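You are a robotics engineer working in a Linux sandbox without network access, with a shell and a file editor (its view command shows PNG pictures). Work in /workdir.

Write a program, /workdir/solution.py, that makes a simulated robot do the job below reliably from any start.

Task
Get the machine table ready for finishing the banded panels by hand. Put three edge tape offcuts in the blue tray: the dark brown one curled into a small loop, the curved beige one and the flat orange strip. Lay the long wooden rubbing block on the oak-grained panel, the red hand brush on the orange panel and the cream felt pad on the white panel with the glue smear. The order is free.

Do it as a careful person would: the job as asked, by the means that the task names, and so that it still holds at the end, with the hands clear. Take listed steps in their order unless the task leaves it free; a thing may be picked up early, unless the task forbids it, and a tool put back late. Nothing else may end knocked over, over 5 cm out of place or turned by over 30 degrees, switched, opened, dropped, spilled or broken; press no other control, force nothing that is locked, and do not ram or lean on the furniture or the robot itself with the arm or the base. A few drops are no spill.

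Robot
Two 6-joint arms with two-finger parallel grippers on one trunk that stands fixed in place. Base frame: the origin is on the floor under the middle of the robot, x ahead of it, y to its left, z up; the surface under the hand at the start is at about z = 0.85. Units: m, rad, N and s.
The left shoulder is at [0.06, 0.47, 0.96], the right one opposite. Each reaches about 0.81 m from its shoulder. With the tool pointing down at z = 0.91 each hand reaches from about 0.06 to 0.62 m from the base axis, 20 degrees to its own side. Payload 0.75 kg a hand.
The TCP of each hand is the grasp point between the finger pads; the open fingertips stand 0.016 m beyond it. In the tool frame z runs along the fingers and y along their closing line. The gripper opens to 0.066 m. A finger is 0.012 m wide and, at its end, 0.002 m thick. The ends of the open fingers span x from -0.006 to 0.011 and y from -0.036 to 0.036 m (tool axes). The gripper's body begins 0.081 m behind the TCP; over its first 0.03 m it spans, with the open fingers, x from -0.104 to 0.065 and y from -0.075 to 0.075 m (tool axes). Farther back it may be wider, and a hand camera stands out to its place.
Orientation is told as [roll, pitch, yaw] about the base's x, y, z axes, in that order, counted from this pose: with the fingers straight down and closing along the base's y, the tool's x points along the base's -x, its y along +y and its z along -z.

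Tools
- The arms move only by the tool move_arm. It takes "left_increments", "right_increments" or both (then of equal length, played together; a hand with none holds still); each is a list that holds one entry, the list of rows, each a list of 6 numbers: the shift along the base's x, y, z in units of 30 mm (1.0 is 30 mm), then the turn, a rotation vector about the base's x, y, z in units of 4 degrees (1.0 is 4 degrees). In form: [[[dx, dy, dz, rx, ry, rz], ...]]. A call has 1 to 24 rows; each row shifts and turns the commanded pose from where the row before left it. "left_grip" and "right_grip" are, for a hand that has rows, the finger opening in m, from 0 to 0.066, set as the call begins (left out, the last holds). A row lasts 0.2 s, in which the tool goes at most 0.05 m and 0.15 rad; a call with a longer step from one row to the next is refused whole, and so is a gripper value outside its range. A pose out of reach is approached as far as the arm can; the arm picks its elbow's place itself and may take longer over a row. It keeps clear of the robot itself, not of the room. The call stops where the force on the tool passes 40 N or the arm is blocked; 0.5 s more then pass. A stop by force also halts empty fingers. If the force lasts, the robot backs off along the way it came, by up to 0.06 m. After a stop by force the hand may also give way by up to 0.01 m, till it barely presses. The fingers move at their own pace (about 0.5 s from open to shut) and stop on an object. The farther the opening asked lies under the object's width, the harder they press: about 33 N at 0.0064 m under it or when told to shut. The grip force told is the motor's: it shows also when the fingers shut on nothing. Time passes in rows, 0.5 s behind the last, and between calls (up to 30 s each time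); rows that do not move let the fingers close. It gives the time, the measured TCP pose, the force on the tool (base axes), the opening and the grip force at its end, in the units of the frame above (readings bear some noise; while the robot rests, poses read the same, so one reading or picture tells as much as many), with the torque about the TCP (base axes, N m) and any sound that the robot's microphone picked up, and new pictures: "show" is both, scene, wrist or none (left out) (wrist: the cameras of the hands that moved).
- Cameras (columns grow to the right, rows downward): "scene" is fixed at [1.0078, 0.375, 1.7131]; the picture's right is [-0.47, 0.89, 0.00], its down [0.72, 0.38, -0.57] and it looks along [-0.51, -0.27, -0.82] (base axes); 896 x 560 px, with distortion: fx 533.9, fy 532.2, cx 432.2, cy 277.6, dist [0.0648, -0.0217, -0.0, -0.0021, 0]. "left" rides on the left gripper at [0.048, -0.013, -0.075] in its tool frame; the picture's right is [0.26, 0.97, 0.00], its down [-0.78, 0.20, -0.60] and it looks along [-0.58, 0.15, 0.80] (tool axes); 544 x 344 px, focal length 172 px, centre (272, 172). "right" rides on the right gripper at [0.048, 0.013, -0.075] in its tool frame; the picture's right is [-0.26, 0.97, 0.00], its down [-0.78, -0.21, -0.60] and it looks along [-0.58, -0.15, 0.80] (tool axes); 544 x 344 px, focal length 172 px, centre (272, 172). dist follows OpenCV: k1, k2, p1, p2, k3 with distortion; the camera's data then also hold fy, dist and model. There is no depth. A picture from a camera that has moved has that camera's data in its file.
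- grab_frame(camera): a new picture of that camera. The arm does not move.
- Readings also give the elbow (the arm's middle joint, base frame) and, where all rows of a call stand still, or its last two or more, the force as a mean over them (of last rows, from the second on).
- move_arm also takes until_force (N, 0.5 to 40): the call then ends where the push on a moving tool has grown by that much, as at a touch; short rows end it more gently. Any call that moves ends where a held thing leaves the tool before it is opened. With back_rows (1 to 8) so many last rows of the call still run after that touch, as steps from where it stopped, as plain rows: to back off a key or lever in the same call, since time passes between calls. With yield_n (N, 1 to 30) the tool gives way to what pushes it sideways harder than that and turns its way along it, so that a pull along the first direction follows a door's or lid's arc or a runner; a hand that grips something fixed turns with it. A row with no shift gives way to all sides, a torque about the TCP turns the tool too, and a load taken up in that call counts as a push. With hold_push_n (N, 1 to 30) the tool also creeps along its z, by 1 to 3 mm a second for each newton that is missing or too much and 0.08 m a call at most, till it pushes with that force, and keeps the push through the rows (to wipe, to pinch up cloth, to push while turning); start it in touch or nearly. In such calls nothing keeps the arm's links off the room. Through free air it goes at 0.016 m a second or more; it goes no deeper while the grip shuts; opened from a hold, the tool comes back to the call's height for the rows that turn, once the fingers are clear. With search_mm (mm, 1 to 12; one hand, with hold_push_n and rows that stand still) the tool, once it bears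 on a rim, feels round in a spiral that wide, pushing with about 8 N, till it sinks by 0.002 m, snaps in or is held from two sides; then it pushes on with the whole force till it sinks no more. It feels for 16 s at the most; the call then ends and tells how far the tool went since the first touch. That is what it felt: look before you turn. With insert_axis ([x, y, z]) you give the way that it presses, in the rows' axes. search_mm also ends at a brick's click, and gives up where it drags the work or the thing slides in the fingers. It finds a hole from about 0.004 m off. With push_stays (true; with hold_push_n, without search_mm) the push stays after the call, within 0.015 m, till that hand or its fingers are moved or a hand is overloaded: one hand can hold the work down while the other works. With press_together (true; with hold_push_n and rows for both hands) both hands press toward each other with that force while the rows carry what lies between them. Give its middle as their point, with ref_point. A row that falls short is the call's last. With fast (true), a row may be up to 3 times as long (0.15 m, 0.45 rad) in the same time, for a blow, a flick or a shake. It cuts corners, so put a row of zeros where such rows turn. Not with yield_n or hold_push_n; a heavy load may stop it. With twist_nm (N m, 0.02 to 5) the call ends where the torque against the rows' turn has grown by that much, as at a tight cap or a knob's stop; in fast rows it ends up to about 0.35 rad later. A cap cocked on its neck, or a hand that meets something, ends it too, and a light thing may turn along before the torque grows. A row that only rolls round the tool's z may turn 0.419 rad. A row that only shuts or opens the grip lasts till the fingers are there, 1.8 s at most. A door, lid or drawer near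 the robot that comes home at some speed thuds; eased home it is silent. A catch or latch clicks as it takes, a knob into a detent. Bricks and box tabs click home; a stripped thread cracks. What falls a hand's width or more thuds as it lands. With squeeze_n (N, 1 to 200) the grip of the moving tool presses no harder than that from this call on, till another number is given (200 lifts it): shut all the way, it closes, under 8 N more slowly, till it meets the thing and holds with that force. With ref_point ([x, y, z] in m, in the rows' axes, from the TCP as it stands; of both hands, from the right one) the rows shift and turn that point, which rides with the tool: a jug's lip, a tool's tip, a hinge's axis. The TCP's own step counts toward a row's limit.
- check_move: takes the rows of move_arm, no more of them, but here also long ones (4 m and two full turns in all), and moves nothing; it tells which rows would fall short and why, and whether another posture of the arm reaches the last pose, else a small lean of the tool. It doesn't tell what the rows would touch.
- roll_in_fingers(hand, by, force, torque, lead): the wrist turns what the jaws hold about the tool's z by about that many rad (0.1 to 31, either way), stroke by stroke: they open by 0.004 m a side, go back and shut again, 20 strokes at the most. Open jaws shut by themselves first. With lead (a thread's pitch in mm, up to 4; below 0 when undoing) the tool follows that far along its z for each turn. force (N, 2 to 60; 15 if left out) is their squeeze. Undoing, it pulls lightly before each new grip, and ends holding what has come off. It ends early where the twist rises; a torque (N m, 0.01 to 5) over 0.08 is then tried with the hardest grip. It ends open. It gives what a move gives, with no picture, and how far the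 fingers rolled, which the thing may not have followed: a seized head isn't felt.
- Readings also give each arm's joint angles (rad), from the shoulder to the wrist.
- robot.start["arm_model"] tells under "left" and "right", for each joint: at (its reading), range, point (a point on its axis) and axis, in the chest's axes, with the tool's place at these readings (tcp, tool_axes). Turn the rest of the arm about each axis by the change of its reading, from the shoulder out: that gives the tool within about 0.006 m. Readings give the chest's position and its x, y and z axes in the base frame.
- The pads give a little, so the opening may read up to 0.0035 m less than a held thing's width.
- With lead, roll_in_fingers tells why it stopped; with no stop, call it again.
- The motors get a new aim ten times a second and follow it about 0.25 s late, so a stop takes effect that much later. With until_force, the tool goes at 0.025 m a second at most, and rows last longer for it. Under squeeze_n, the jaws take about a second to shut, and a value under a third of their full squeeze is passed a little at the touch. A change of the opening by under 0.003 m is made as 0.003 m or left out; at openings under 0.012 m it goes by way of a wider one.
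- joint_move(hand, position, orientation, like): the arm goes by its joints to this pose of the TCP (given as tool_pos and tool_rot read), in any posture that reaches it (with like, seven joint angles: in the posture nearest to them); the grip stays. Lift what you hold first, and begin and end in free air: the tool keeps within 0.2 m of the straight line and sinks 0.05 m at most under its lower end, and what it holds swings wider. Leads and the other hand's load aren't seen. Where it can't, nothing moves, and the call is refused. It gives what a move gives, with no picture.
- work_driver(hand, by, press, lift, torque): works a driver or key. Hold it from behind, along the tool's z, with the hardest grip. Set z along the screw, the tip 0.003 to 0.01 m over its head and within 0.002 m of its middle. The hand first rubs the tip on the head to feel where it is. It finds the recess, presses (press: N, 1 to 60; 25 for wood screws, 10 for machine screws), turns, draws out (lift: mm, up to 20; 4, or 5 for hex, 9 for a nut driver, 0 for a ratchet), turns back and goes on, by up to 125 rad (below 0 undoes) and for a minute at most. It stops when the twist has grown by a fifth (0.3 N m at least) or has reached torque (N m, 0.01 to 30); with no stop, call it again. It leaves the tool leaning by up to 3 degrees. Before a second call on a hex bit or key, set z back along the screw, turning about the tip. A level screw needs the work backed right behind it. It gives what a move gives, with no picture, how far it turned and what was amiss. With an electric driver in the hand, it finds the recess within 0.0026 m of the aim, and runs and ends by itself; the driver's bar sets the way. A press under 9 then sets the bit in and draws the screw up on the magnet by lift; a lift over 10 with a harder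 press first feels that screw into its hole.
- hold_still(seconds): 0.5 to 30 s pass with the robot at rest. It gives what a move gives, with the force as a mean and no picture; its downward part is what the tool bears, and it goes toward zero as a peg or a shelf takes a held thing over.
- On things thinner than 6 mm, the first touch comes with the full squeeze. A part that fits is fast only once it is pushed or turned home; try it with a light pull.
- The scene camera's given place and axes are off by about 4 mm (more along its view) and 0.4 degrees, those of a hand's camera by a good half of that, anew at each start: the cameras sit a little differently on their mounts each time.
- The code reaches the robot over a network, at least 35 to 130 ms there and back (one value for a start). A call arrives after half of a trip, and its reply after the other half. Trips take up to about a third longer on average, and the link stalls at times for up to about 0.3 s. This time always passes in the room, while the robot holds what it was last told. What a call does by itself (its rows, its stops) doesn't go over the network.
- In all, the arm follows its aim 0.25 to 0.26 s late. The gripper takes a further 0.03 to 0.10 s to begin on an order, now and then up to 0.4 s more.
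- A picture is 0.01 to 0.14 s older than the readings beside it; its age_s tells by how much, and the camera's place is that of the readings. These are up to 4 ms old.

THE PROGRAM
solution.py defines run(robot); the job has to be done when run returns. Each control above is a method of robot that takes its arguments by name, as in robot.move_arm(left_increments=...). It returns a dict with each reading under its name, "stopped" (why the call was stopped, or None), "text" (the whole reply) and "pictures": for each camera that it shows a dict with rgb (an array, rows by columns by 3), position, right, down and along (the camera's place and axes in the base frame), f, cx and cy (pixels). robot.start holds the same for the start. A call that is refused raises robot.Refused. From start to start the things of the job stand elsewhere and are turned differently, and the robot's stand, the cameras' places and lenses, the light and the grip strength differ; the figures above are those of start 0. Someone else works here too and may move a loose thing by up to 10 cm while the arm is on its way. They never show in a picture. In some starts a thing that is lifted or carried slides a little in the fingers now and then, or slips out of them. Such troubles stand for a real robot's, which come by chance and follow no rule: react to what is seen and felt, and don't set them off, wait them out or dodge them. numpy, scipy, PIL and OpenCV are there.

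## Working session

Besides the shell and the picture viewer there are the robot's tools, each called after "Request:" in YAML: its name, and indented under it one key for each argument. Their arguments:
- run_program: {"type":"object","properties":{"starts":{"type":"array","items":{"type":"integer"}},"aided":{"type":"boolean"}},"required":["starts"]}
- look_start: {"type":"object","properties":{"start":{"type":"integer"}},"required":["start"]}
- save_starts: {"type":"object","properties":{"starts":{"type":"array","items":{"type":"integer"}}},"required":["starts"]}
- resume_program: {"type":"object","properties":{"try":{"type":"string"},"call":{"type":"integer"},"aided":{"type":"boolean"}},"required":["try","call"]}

Start 0 reads:
clock: 0.0
left_tool_pos: [0.2739, 0.0961, 1.0803]
left_tool_rot: [0.012, 0.005, 0.0]
left_contact_force: [-0.1, -0.6, 0.3]
left_moment: [0.05, 0.02, 0.0]
left_width: 0.066
left_finger_force: 0.0
left_joint angles: [1.051, 0.269, 0.0, 1.145, 0.0, 1.74, 1.049]
left_elbow: [0.1279, 0.3511, 1.233]
right_tool_pos: [0.3048, -0.1809, 1.0818]
right_tool_rot: [-0.009, 0.005, 0.0]
right_contact_force: [-0.7, 0.0, 0.7]
right_moment: [0.01, 0.01, 0.01]
right_width: 0.066
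right_finger_force: 0.1
right_joint angles: [0.867, 0.075, 0.0, 1.405, 0.0, 1.67, 0.867]
right_elbow: [0.113, -0.407, 1.2551]
chest position: [-0.0002, -0.0002, 0.96]
chest axes: [[1.0, 0.0, 0.0], [0.0, 1.0, 0.0], [0.0, 0.0, 1.0]]
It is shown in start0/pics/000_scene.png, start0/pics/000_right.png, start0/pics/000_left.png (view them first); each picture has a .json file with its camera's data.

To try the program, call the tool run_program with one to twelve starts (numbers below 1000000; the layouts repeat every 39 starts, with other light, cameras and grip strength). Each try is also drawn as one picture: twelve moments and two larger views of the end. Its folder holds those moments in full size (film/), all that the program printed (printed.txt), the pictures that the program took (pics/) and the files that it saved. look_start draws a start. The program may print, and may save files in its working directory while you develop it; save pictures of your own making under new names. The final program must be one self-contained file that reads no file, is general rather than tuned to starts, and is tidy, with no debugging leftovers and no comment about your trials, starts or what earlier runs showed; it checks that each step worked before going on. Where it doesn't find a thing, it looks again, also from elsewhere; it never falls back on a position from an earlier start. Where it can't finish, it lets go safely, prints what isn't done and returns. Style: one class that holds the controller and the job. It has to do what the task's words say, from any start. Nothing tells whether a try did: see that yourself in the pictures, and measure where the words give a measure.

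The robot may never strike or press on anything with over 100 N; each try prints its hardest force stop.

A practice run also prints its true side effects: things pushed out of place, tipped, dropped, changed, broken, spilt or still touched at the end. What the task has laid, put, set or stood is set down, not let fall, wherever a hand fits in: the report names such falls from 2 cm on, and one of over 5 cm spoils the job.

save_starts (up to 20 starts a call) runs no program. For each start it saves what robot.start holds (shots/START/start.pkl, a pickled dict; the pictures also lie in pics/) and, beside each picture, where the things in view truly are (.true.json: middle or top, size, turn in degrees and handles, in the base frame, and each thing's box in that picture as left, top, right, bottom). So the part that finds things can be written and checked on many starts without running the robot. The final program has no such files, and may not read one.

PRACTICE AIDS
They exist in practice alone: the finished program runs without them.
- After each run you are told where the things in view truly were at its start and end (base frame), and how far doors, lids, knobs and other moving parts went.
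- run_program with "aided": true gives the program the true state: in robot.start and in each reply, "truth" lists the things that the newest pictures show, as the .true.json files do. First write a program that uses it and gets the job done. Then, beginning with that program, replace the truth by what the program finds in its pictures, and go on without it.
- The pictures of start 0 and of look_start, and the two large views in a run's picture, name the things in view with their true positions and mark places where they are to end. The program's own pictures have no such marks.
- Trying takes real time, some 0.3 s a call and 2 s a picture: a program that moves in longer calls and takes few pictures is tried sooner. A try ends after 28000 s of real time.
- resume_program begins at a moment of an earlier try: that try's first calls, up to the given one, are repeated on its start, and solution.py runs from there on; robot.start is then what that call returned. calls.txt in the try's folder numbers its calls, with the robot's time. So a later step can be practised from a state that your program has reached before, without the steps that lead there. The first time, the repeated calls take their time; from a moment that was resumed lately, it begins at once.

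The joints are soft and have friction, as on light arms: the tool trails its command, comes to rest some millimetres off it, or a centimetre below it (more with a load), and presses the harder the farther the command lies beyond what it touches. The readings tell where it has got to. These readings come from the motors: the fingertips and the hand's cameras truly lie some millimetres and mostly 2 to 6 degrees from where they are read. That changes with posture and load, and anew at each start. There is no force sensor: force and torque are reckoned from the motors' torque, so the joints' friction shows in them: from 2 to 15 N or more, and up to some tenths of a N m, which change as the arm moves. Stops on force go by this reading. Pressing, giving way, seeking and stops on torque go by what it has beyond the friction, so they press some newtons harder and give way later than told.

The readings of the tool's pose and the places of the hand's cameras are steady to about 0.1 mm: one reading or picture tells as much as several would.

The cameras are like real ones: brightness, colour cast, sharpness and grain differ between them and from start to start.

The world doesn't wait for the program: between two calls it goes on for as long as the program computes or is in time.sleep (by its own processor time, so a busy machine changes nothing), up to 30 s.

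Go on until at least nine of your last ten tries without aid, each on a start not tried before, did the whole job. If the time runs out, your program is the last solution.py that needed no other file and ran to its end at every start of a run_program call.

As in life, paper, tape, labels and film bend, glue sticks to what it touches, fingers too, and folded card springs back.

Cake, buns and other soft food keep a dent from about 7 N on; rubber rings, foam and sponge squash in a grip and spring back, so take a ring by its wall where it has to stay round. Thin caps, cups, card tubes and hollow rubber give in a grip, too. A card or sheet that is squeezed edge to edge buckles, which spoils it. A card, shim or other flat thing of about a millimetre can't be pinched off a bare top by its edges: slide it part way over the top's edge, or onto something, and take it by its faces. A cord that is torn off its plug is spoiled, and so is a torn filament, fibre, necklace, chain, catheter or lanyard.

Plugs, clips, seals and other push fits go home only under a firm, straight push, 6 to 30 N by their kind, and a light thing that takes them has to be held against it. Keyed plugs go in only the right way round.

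```bash
cd /workdir; ls -laR . | head -50; cat start0/pics/*.json; nproc; free -g; python3 -c "import cv2, scipy, numpy, PIL; print(cv2.__version__, scipy.__version__, numpy.__version__, PIL.__version__)"; pip list 2>/dev/null
```

```text
.:
total 16
drwxr-xr-x  4 agent agent 4096 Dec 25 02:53 .
drwxr-xr-x 22 root  root  4096 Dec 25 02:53 ..
drwxr-xr-x  2 agent agent 4096 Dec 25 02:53 pics
drwxr-xr-x  3 agent agent 4096 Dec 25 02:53 start0

./pics:
total 8
drwxr-xr-x 2 agent agent 4096 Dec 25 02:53 .
drwxr-xr-x 4 agent agent 4096 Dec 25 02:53 ..

./start0:
total 12
drwxr-xr-x 3 agent agent 4096 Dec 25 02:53 .
drwxr-xr-x 4 agent agent 4096 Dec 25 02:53 ..
drwxr-xr-x 2 agent agent 4096 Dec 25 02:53 pics

./start0/pics:
total 1336
drwxr-xr-x 2 agent agent   4096 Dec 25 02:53 .
drwxr-xr-x 3 agent agent   4096 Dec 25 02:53 ..
-rw-r--r-- 1 agent agent    198 Jan  1  1970 000_left.json
-rw-r--r-- 1 agent agent 244415 Jan  1  1970 000_left.png
-rw-r--r-- 1 agent agent    201 Jan  1  1970 000_right.json
-rw-r--r-- 1 agent agent 302576 Jan  1  1970 000_right.png
-rw-r--r-- 1 agent agent    274 Jan  1  1970 000_scene.json
-rw-r--r-- 1 agent agent 796185 Jan  1  1970 000_scene.png
{"position": [0.2267, 0.0829, 1.1553], "right": [-0.2553, 0.9668, 0.0128], "down": [0.7789, 0.1977, 0.5951], "along": [0.5728, 0.1619, -0.8035], "f": 172.3, "cx": 272.0, "cy": 172.0, "age_s": 0.024}{"position": [0.2572, -0.1682, 1.1572], "right": [0.2556, 0.9667, -0.0096], "down": [0.7791, -0.2001, 0.5941], "along": [0.5725, -0.1593, -0.8043], "f": 172.3, "cx": 272.0, "cy": 172.0, "age_s": 0.042}{"position": [1.0078, 0.375, 1.7131], "right": [-0.4651, 0.8853, 0.0], "down": [0.7244, 0.3806, -0.5748], "along": [-0.5088, -0.2673, -0.8183], "f": 533.9, "cx": 432.2, "cy": 277.6, "fy": 532.2, "dist": [0.0648, -0.0217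, -0.0, -0.0021, 0], "model": "radial", "age_s": 0.073}2
               total        used        free      shared  buff/cache   available
Mem:               3           0           3           0           0           3
Swap:              0           0           0
4.12.0 1.16.1 2.3.5 12.3.0
```

View /workdir/start0/pics/000_scene.png

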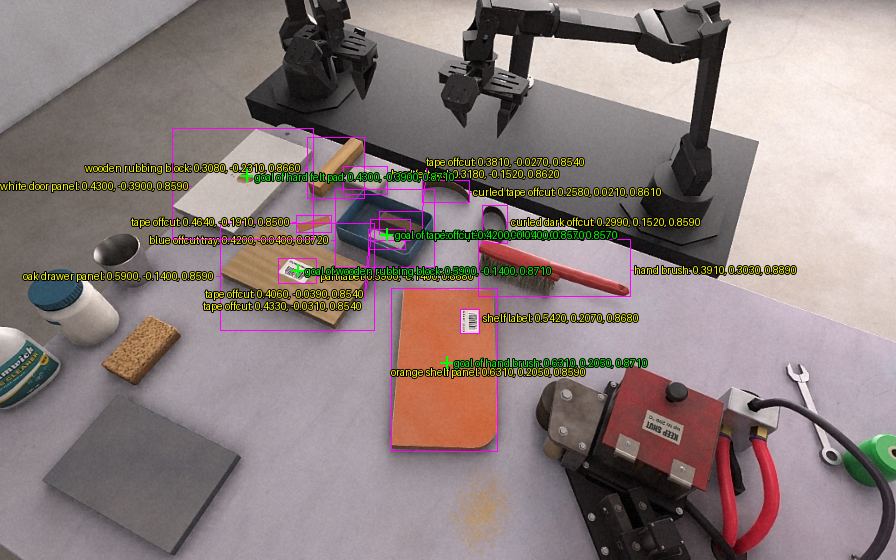

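View /workdir/start0/pics/000_right.png

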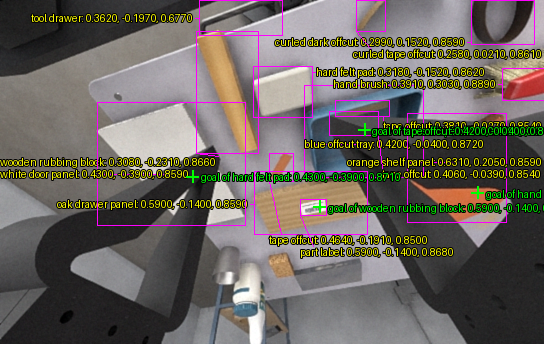

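View /workdir/start0/pics/000_left.png

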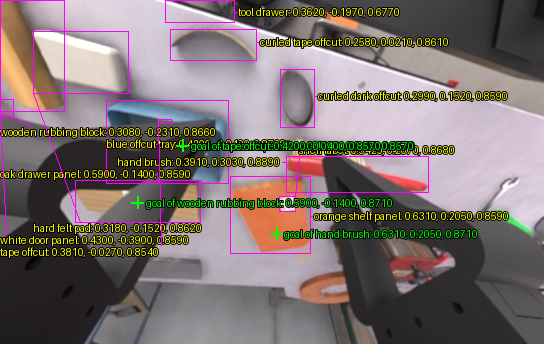

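Request:
save_starts:
  starts: [0,1,2,3,4,5,6,7,8,9,10,11,12,13,14,15,16,17,18,19]

```text
shots/0: start.pkl, pics/000_scene.true.json, pics/000_right.true.json, pics/000_left.true.json
shots/1: start.pkl, pics/000_scene.true.json, pics/000_right.true.json, pics/000_left.true.json
shots/2: start.pkl, pics/000_scene.true.json, pics/000_right.true.json, pics/000_left.true.json
shots/3: start.pkl, pics/000_scene.true.json, pics/000_right.true.json, pics/000_left.true.json
shots/4: start.pkl, pics/000_scene.true.json, pics/000_right.true.json, pics/000_left.true.json
shots/5: start.pkl, pics/000_scene.true.json, pics/000_right.true.json, pics/000_left.true.json
shots/6: start.pkl, pics/000_scene.true.json, pics/000_right.true.json, pics/000_left.true.json
shots/7: start.pkl, pics/000_scene.true.json, pics/000_right.true.json, pics/000_left.true.json
shots/8: start.pkl, pics/000_scene.true.json, pics/000_right.true.json, pics/000_left.true.json
shots/9: start.pkl, pics/000_scene.true.json, pics/000_right.true.json, pics/000_left.true.json
shots/10: start.pkl, pics/000_scene.true.json, pics/000_right.true.json, pics/000_left.true.json
shots/11: start.pkl, pics/000_scene.true.json, pics/000_right.true.json, pics/000_left.true.json
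shots/12: start.pkl, pics/000_scene.true.json, pics/000_right.true.json, pics/000_left.true.json
shots/13: start.pkl, pics/000_scene.true.json, pics/000_right.true.json, pics/000_left.true.json
shots/14: start.pkl, pics/000_scene.true.json, pics/000_right.true.json, pics/000_left.true.json
shots/15: start.pkl, pics/000_scene.true.json, pics/000_right.true.json, pics/000_left.true.json
shots/16: start.pkl, pics/000_scene.true.json, pics/000_right.true.json, pics/000_left.true.json
shots/17: start.pkl, pics/000_scene.true.json, pics/000_right.true.json, pics/000_left.true.json
shots/18: start.pkl, pics/000_scene.true.json, pics/000_right.true.json, pics/000_left.true.json
shots/19: start.pkl, pics/000_scene.true.json, pics/000_right.true.json, pics/000_left.true.json
```

```bash
cd /workdir; ls -R shots/0; cat shots/0/pics/000_scene.true.json; python3 -c "
import pickle
d=pickle.load(open('shots/0/start.pkl','rb'))
for k,v in d.items():
    if k=='pictures':
        for c,p in v.items(): print(c,{a:(b if a!='rgb' else b.shape) for a,b in p.items()})
    else: print(k,repr(v))
"
```

```text
shots/0:
pics
start.pkl

shots/0/pics:
000_left.json
000_left.png
000_left.true.json
000_right.json
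000_right.png
000_right.true.json
000_scene.json
000_scene.png
000_scene.true.json
{"time_s": 0.0, "things": [{"name": "curled dark offcut", "centre": [0.299, 0.152, 0.859], "size": [0.098, 0.054, 0.018], "yaw": -147.0, "tilt": 0, "foot_top_z": [0.85, 0.868], "box": [482, 205, 507, 243]}, {"name": "blue offcut tray", "centre": [0.42, -0.04, 0.872], "size": [0.17, 0.12, 0.045], "yaw": 90.0, "tilt": 0, "foot_top_z": [0.85, 0.895], "box": [335, 189, 434, 267]}, {"name": "curled tape offcut", "centre": [0.258, 0.021, 0.861], "size": [0.11, 0.039, 0.022], "yaw": 83.0, "tilt": 0, "foot_top_z": [0.85, 0.872], "box": [422, 180, 469, 202]}, {"name": "wooden rubbing block", "centre": [0.308, -0.231, 0.866], "size": [0.17, 0.032, 0.032], "yaw": -2.0, "tilt": 0, "foot_top_z": [0.85, 0.882], "box": [307, 137, 364, 198]}, {"name": "oak drawer panel", "centre": [0.59, -0.14, 0.859], "size": [0.26, 0.14, 0.018], "yaw": 90.0, "tilt": 0, "foot_top_z": [0.85, 0.868], "box": [220, 223, 374, 330]}, {"name": "hand brush", "centre": [0.391, 0.303, 0.889], "size": [0.284, 0.036, 0.078], "yaw": -88.0, "tilt": 0, "foot_top_z": [0.85, 0.928], "handles": [[0.388, 0.387, 0.913]], "box": [478, 239, 630, 296]}, {"name": "orange shelf panel", "centre": [0.631, 0.205, 0.859], "size": [0.3, 0.17, 0.018], "yaw": -155.0, "tilt": 0, "foot_top_z": [0.85, 0.868], "box": [391, 288, 497, 451]}, {"name": "hard felt pad", "centre": [0.318, -0.152, 0.862], "size": [0.085, 0.055, 0.025], "yaw": -91.0, "tilt": 0, "foot_top_z": [0.85, 0.875], "box": [343, 166, 387, 194]}, {"name": "white door panel", "centre": [0.43, -0.39, 0.859], "size": [0.28, 0.16, 0.018], "yaw": 0.0, "tilt": 0, "foot_top_z": [0.85, 0.868], "box": [172, 128, 313, 239]}, {"name": "tape offcut", "centre": [0.464, -0.191, 0.85], "size": [0.07, 0.022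, 0.001], "yaw": -40.0, "tilt": 0, "foot_top_z": [0.85, 0.851], "box": [296, 215, 331, 232]}, {"name": "tape offcut", "centre": [0.381, -0.027, 0.854], "size": [0.094, 0.022, 0.001], "yaw": 90.0, "tilt": 0, "foot_top_z": [0.854, 0.855], "box": [379, 211, 422, 234]}, {"name": "tape offcut", "centre": [0.406, -0.039, 0.854], "size": [0.086, 0.022, 0.001], "yaw": 90.0, "tilt": 0, "foot_top_z": [0.854, 0.855], "box": [370, 219, 410, 240]}, {"name": "tape offcut", "centre": [0.433, -0.031, 0.854], "size": [0.078, 0.022, 0.001], "yaw": 90.0, "tilt": 0, "foot_top_z": [0.854, 0.855], "box": [368, 229, 405, 249]}, {"name": "shelf label", "centre": [0.542, 0.207, 0.868], "size": [0.05, 0.034, 0.0], "yaw": -155.0, "tilt": 0, "foot_top_z": [0.868, 0.869], "box": [460, 309, 479, 333]}, {"name": "part label", "centre": [0.59, -0.14, 0.868], "size": [0.06, 0.04, 0.0], "yaw": 90.0, "tilt": 0, "foot_top_z": [0.868, 0.869], "box": [278, 258, 316, 283]}, {"name": "tool drawer", "centre": [0.362, -0.197, 0.677], "handles": [[0.183, -0.198, 0.69]], "moves": "slides", "axis": [-1.0, 0.0, 0.0], "now": 0.0, "shut_open": [0.0, 0.34]}]}stopped None
text 'clock: 0.0\nleft_tool_pos: [0.2739, 0.0961, 1.0803]\nleft_tool_rot: [0.012, 0.005, 0.0]\nleft_contact_force: [-0.1, -0.6, 0.3]\nleft_moment: [0.05, 0.02, 0.0]\nleft_width: 0.066\nleft_finger_force: 0.0\nleft_joint angles: [1.051, 0.269, 0.0, 1.145, 0.0, 1.74, 1.049]\nleft_elbow: [0.1279, 0.3511, 1.233]\nright_tool_pos: [0.3048, -0.1809, 1.0818]\nright_tool_rot: [-0.009, 0.005, 0.0]\nright_contact_force: [-0.7, 0.0, 0.7]\nright_moment: [0.01, 0.01, 0.01]\nright_width: 0.066\nright_finger_force: 0.1\nright_joint angles: [0.867, 0.075, 0.0, 1.405, 0.0, 1.67, 0.867]\nright_elbow: [0.113, -0.407, 1.2551]\nchest position: [-0.0002, -0.0002, 0.96]\nchest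 axes: [[1.0, 0.0, 0.0], [0.0, 1.0, 0.0], [0.0, 0.0, 1.0]]'
clock 0.0
left_tool_pos [0.2739, 0.0961, 1.0803]
left_tool_rot [0.012, 0.005, 0.0]
left_contact_force [-0.1, -0.6, 0.3]
left_moment [0.05, 0.02, 0.0]
left_width 0.066
left_finger_force 0.0
left_joint angles [1.051, 0.269, 0.0, 1.145, 0.0, 1.74, 1.049]
left_elbow [0.1279, 0.3511, 1.233]
right_tool_pos [0.3048, -0.1809, 1.0818]
right_tool_rot [-0.009, 0.005, 0.0]
right_contact_force [-0.7, 0.0, 0.7]
right_moment [0.01, 0.01, 0.01]
right_width 0.066
right_finger_force 0.1
right_joint angles [0.867, 0.075, 0.0, 1.405, 0.0, 1.67, 0.867]
right_elbow [0.113, -0.407, 1.2551]
chest position [-0.0002, -0.0002, 0.96]
chest axes [[1.0, 0.0, 0.0], [0.0, 1.0, 0.0], [0.0, 0.0, 1.0]]
scene {'position': array([1.0078, 0.375 , 1.7131]), 'right': array([-0.4651,  0.8853,  0.    ]), 'down': array([ 0.7244,  0.3806, -0.5748]), 'along': array([-0.5088, -0.2673, -0.8183]), 'f': 533.9, 'cx': 432.2, 'cy': 277.6, 'fy': 532.2, 'dist': array([ 0.0648, -0.0217, -0.    , -0.0021,  0.    ]), 'model': 'radial', 'age_s': 0.073, 'rgb': (560, 896, 3)}
right {'position': array([ 0.2572, -0.1682,  1.1572]), 'right': array([ 0.2556,  0.9667, -0.0096]), 'down': array([ 0.7791, -0.2001,  0.5941]), 'along': array([ 0.5725, -0.1593, -0.8043]), 'f': 172.3, 'cx': 272.0, 'cy': 172.0, 'age_s': 0.042, 'rgb': (344, 544, 3)}
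left {'position': array([0.2267, 0.0829, 1.1553]), 'right': array([-0.2553,  0.9668,  0.0128]), 'down': array([0.7789, 0.1977, 0.5951]), 'along': array([ 0.5728,  0.1619, -0.8035]), 'f': 172.3, 'cx': 272.0, 'cy': 172.0, 'age_s': 0.024, 'rgb': (344, 544, 3)}
arm_model {'left': {'at': [1.05139, 0.26913, 0.0, 1.14563, -0.00017, 1.74079, 1.04964], 'range': [[-3.05433, 3.05433], [-1.81514, 1.22173], [0.0, 0.0], [0.03491, 3.10669], [-3.05433, 3.05433], [-1.8326, 2.19911], [-3.05433, 3.05433]], 'point': [[0.06, 0.47, -0.048], [0.06, 0.47, 0.0], [0.06, 0.47, 0.0], [0.1281, 0.3509, 0.2734], [0.2262, 0.1794, 0.3045], [0.2752, 0.0937, 0.32], [0.2745, 0.0949, 0.2153]], 'axis': [[0.0, 0.0, -1.0], [0.8681, 0.4964, 0.0], [0.0, 0.0, 0.0], [0.8681, 0.4964, 0.0], [-0.4904, 0.8575, -0.1555], [0.8681, 0.4965, 0.0001], [0.0068, -0.012, 0.9999]], 'slides': [False, False, False, False, False, False, False], 'tcp': [0.2739, 0.0961, 0.1203], 'tool_axes': [[-1.0, 0.0008, 0.006], [0.0009, 0.9999, 0.012], [-0.006, 0.012, -0.9999]]}, 'right': {'at': [0.86813, 0.07575, 0.0, 1.40569, 0.0, 1.67098, 0.86708], 'range': [[-3.05433, 3.05433], [-1.81514, 1.22173], [0.0, 0.0], [0.03491, 3.10669], [-3.05433, 3.05433], [-1.8326, 2.19911], [-3.05433, 3.05433]], 'point': [[0.06, -0.47, -0.0481], [0.06, -0.47, 0.0], [0.06, -0.47, 0.0], [0.113, -0.4074, 0.2946], [0.2418, -0.2554, 0.3125], [0.3062, -0.1794, 0.3214], [0.3054, -0.1802, 0.2167]], 'axis': [[0.0, 0.0, 1.0], [-0.7631, 0.6463, 0.0], [0.0, 0.0, 0.0], [-0.7631, 0.6463, 0.0], [0.6437, 0.76, 0.0893], [-0.7631, 0.6463, -0.0001], [-0.0069, -0.0082, -0.9999]], 'slides': [False, False, False, False, False, False, False], 'tcp': [0.3049, -0.181, 0.1217], 'tool_axes': [[-1.0, -0.0002, 0.0061], [-0.0002, 1.0, -0.0082], [-0.0061, -0.0082, -0.9999]]}}
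```

View /workdir/shots/0/pics/000_scene.png

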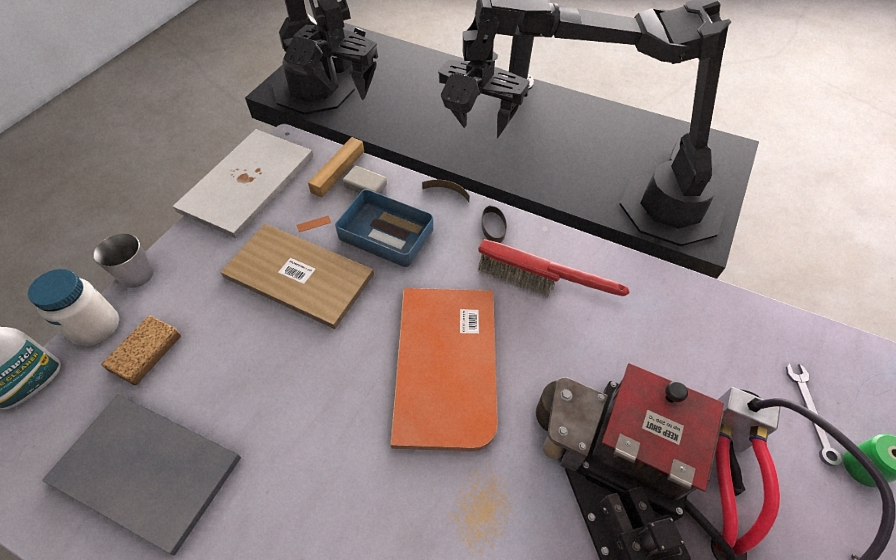

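Request:
save_starts:
  starts: [20,21,22,23,24,25,26,27,28,29,30,31,32,33,34,35,36,37,38]

```text
shots/20: start.pkl, pics/000_scene.true.json, pics/000_right.true.json, pics/000_left.true.json
shots/21: start.pkl, pics/000_scene.true.json, pics/000_right.true.json, pics/000_left.true.json
shots/22: start.pkl, pics/000_scene.true.json, pics/000_right.true.json, pics/000_left.true.json
shots/23: start.pkl, pics/000_scene.true.json, pics/000_right.true.json, pics/000_left.true.json
shots/24: start.pkl, pics/000_scene.true.json, pics/000_right.true.json, pics/000_left.true.json
shots/25: start.pkl, pics/000_scene.true.json, pics/000_right.true.json, pics/000_left.true.json
shots/26: start.pkl, pics/000_scene.true.json, pics/000_right.true.json, pics/000_left.true.json
shots/27: start.pkl, pics/000_scene.true.json, pics/000_right.true.json, pics/000_left.true.json
shots/28: start.pkl, pics/000_scene.true.json, pics/000_right.true.json, pics/000_left.true.json
shots/29: start.pkl, pics/000_scene.true.json, pics/000_right.true.json, pics/000_left.true.json
shots/30: start.pkl, pics/000_scene.true.json, pics/000_right.true.json, pics/000_left.true.json
shots/31: start.pkl, pics/000_scene.true.json, pics/000_right.true.json, pics/000_left.true.json
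shots/32: start.pkl, pics/000_scene.true.json, pics/000_right.true.json, pics/000_left.true.json
shots/33: start.pkl, pics/000_scene.true.json, pics/000_right.true.json, pics/000_left.true.json
shots/34: start.pkl, pics/000_scene.true.json, pics/000_right.true.json, pics/000_left.true.json
shots/35: start.pkl, pics/000_scene.true.json, pics/000_right.true.json, pics/000_left.true.json
shots/36: start.pkl, pics/000_scene.true.json, pics/000_right.true.json, pics/000_left.true.json
shots/37: start.pkl, pics/000_scene.true.json, pics/000_right.true.json, pics/000_left.true.json
shots/38: start.pkl, pics/000_scene.true.json, pics/000_right.true.json, pics/000_left.true.json
```

```bash
cd /workdir; mkdir -p dev view; cat > dev/sheet.py <<'E'
import sys
from PIL import Image, ImageDraw
def sheet(paths,out,cols,scale=1.0,crop=None,labels=None):
    ims=[Image.open(p).convert('RGB') if isinstance(p,str) else p for p in paths]
    if crop: ims=[i.crop(crop) for i in ims]
    ims=[i.resize((int(i.width*scale),int(i.height*scale)),Image.LANCZOS) for i in ims]
    w=max(i.width for i in ims);h=max(i.height for i in ims)
    rows=(len(ims)+cols-1)//cols
    S=Image.new('RGB',(w*cols,h*rows))
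    d=ImageDraw.Draw(S)
    for k,i in enumerate(ims):
        S.paste(i,((k%cols)*w,(k//cols)*h))
        d.text(((k%cols)*w+3,(k//cols)*h+3),str(labels[k] if labels else k),fill=(255,255,0))
    S.save(out)
E
python3 -c "
import sys; sys.path.insert(0,'dev')
from sheet import sheet
for j in range(0,20,6):
    r=list(range(j,min(j+6,20)))
    sheet([f'shots/{i}/pics/000_scene.png' for i in r],f'view/s{j}.png',2,1.0,labels=r)
"
```

```text
(no output)
```

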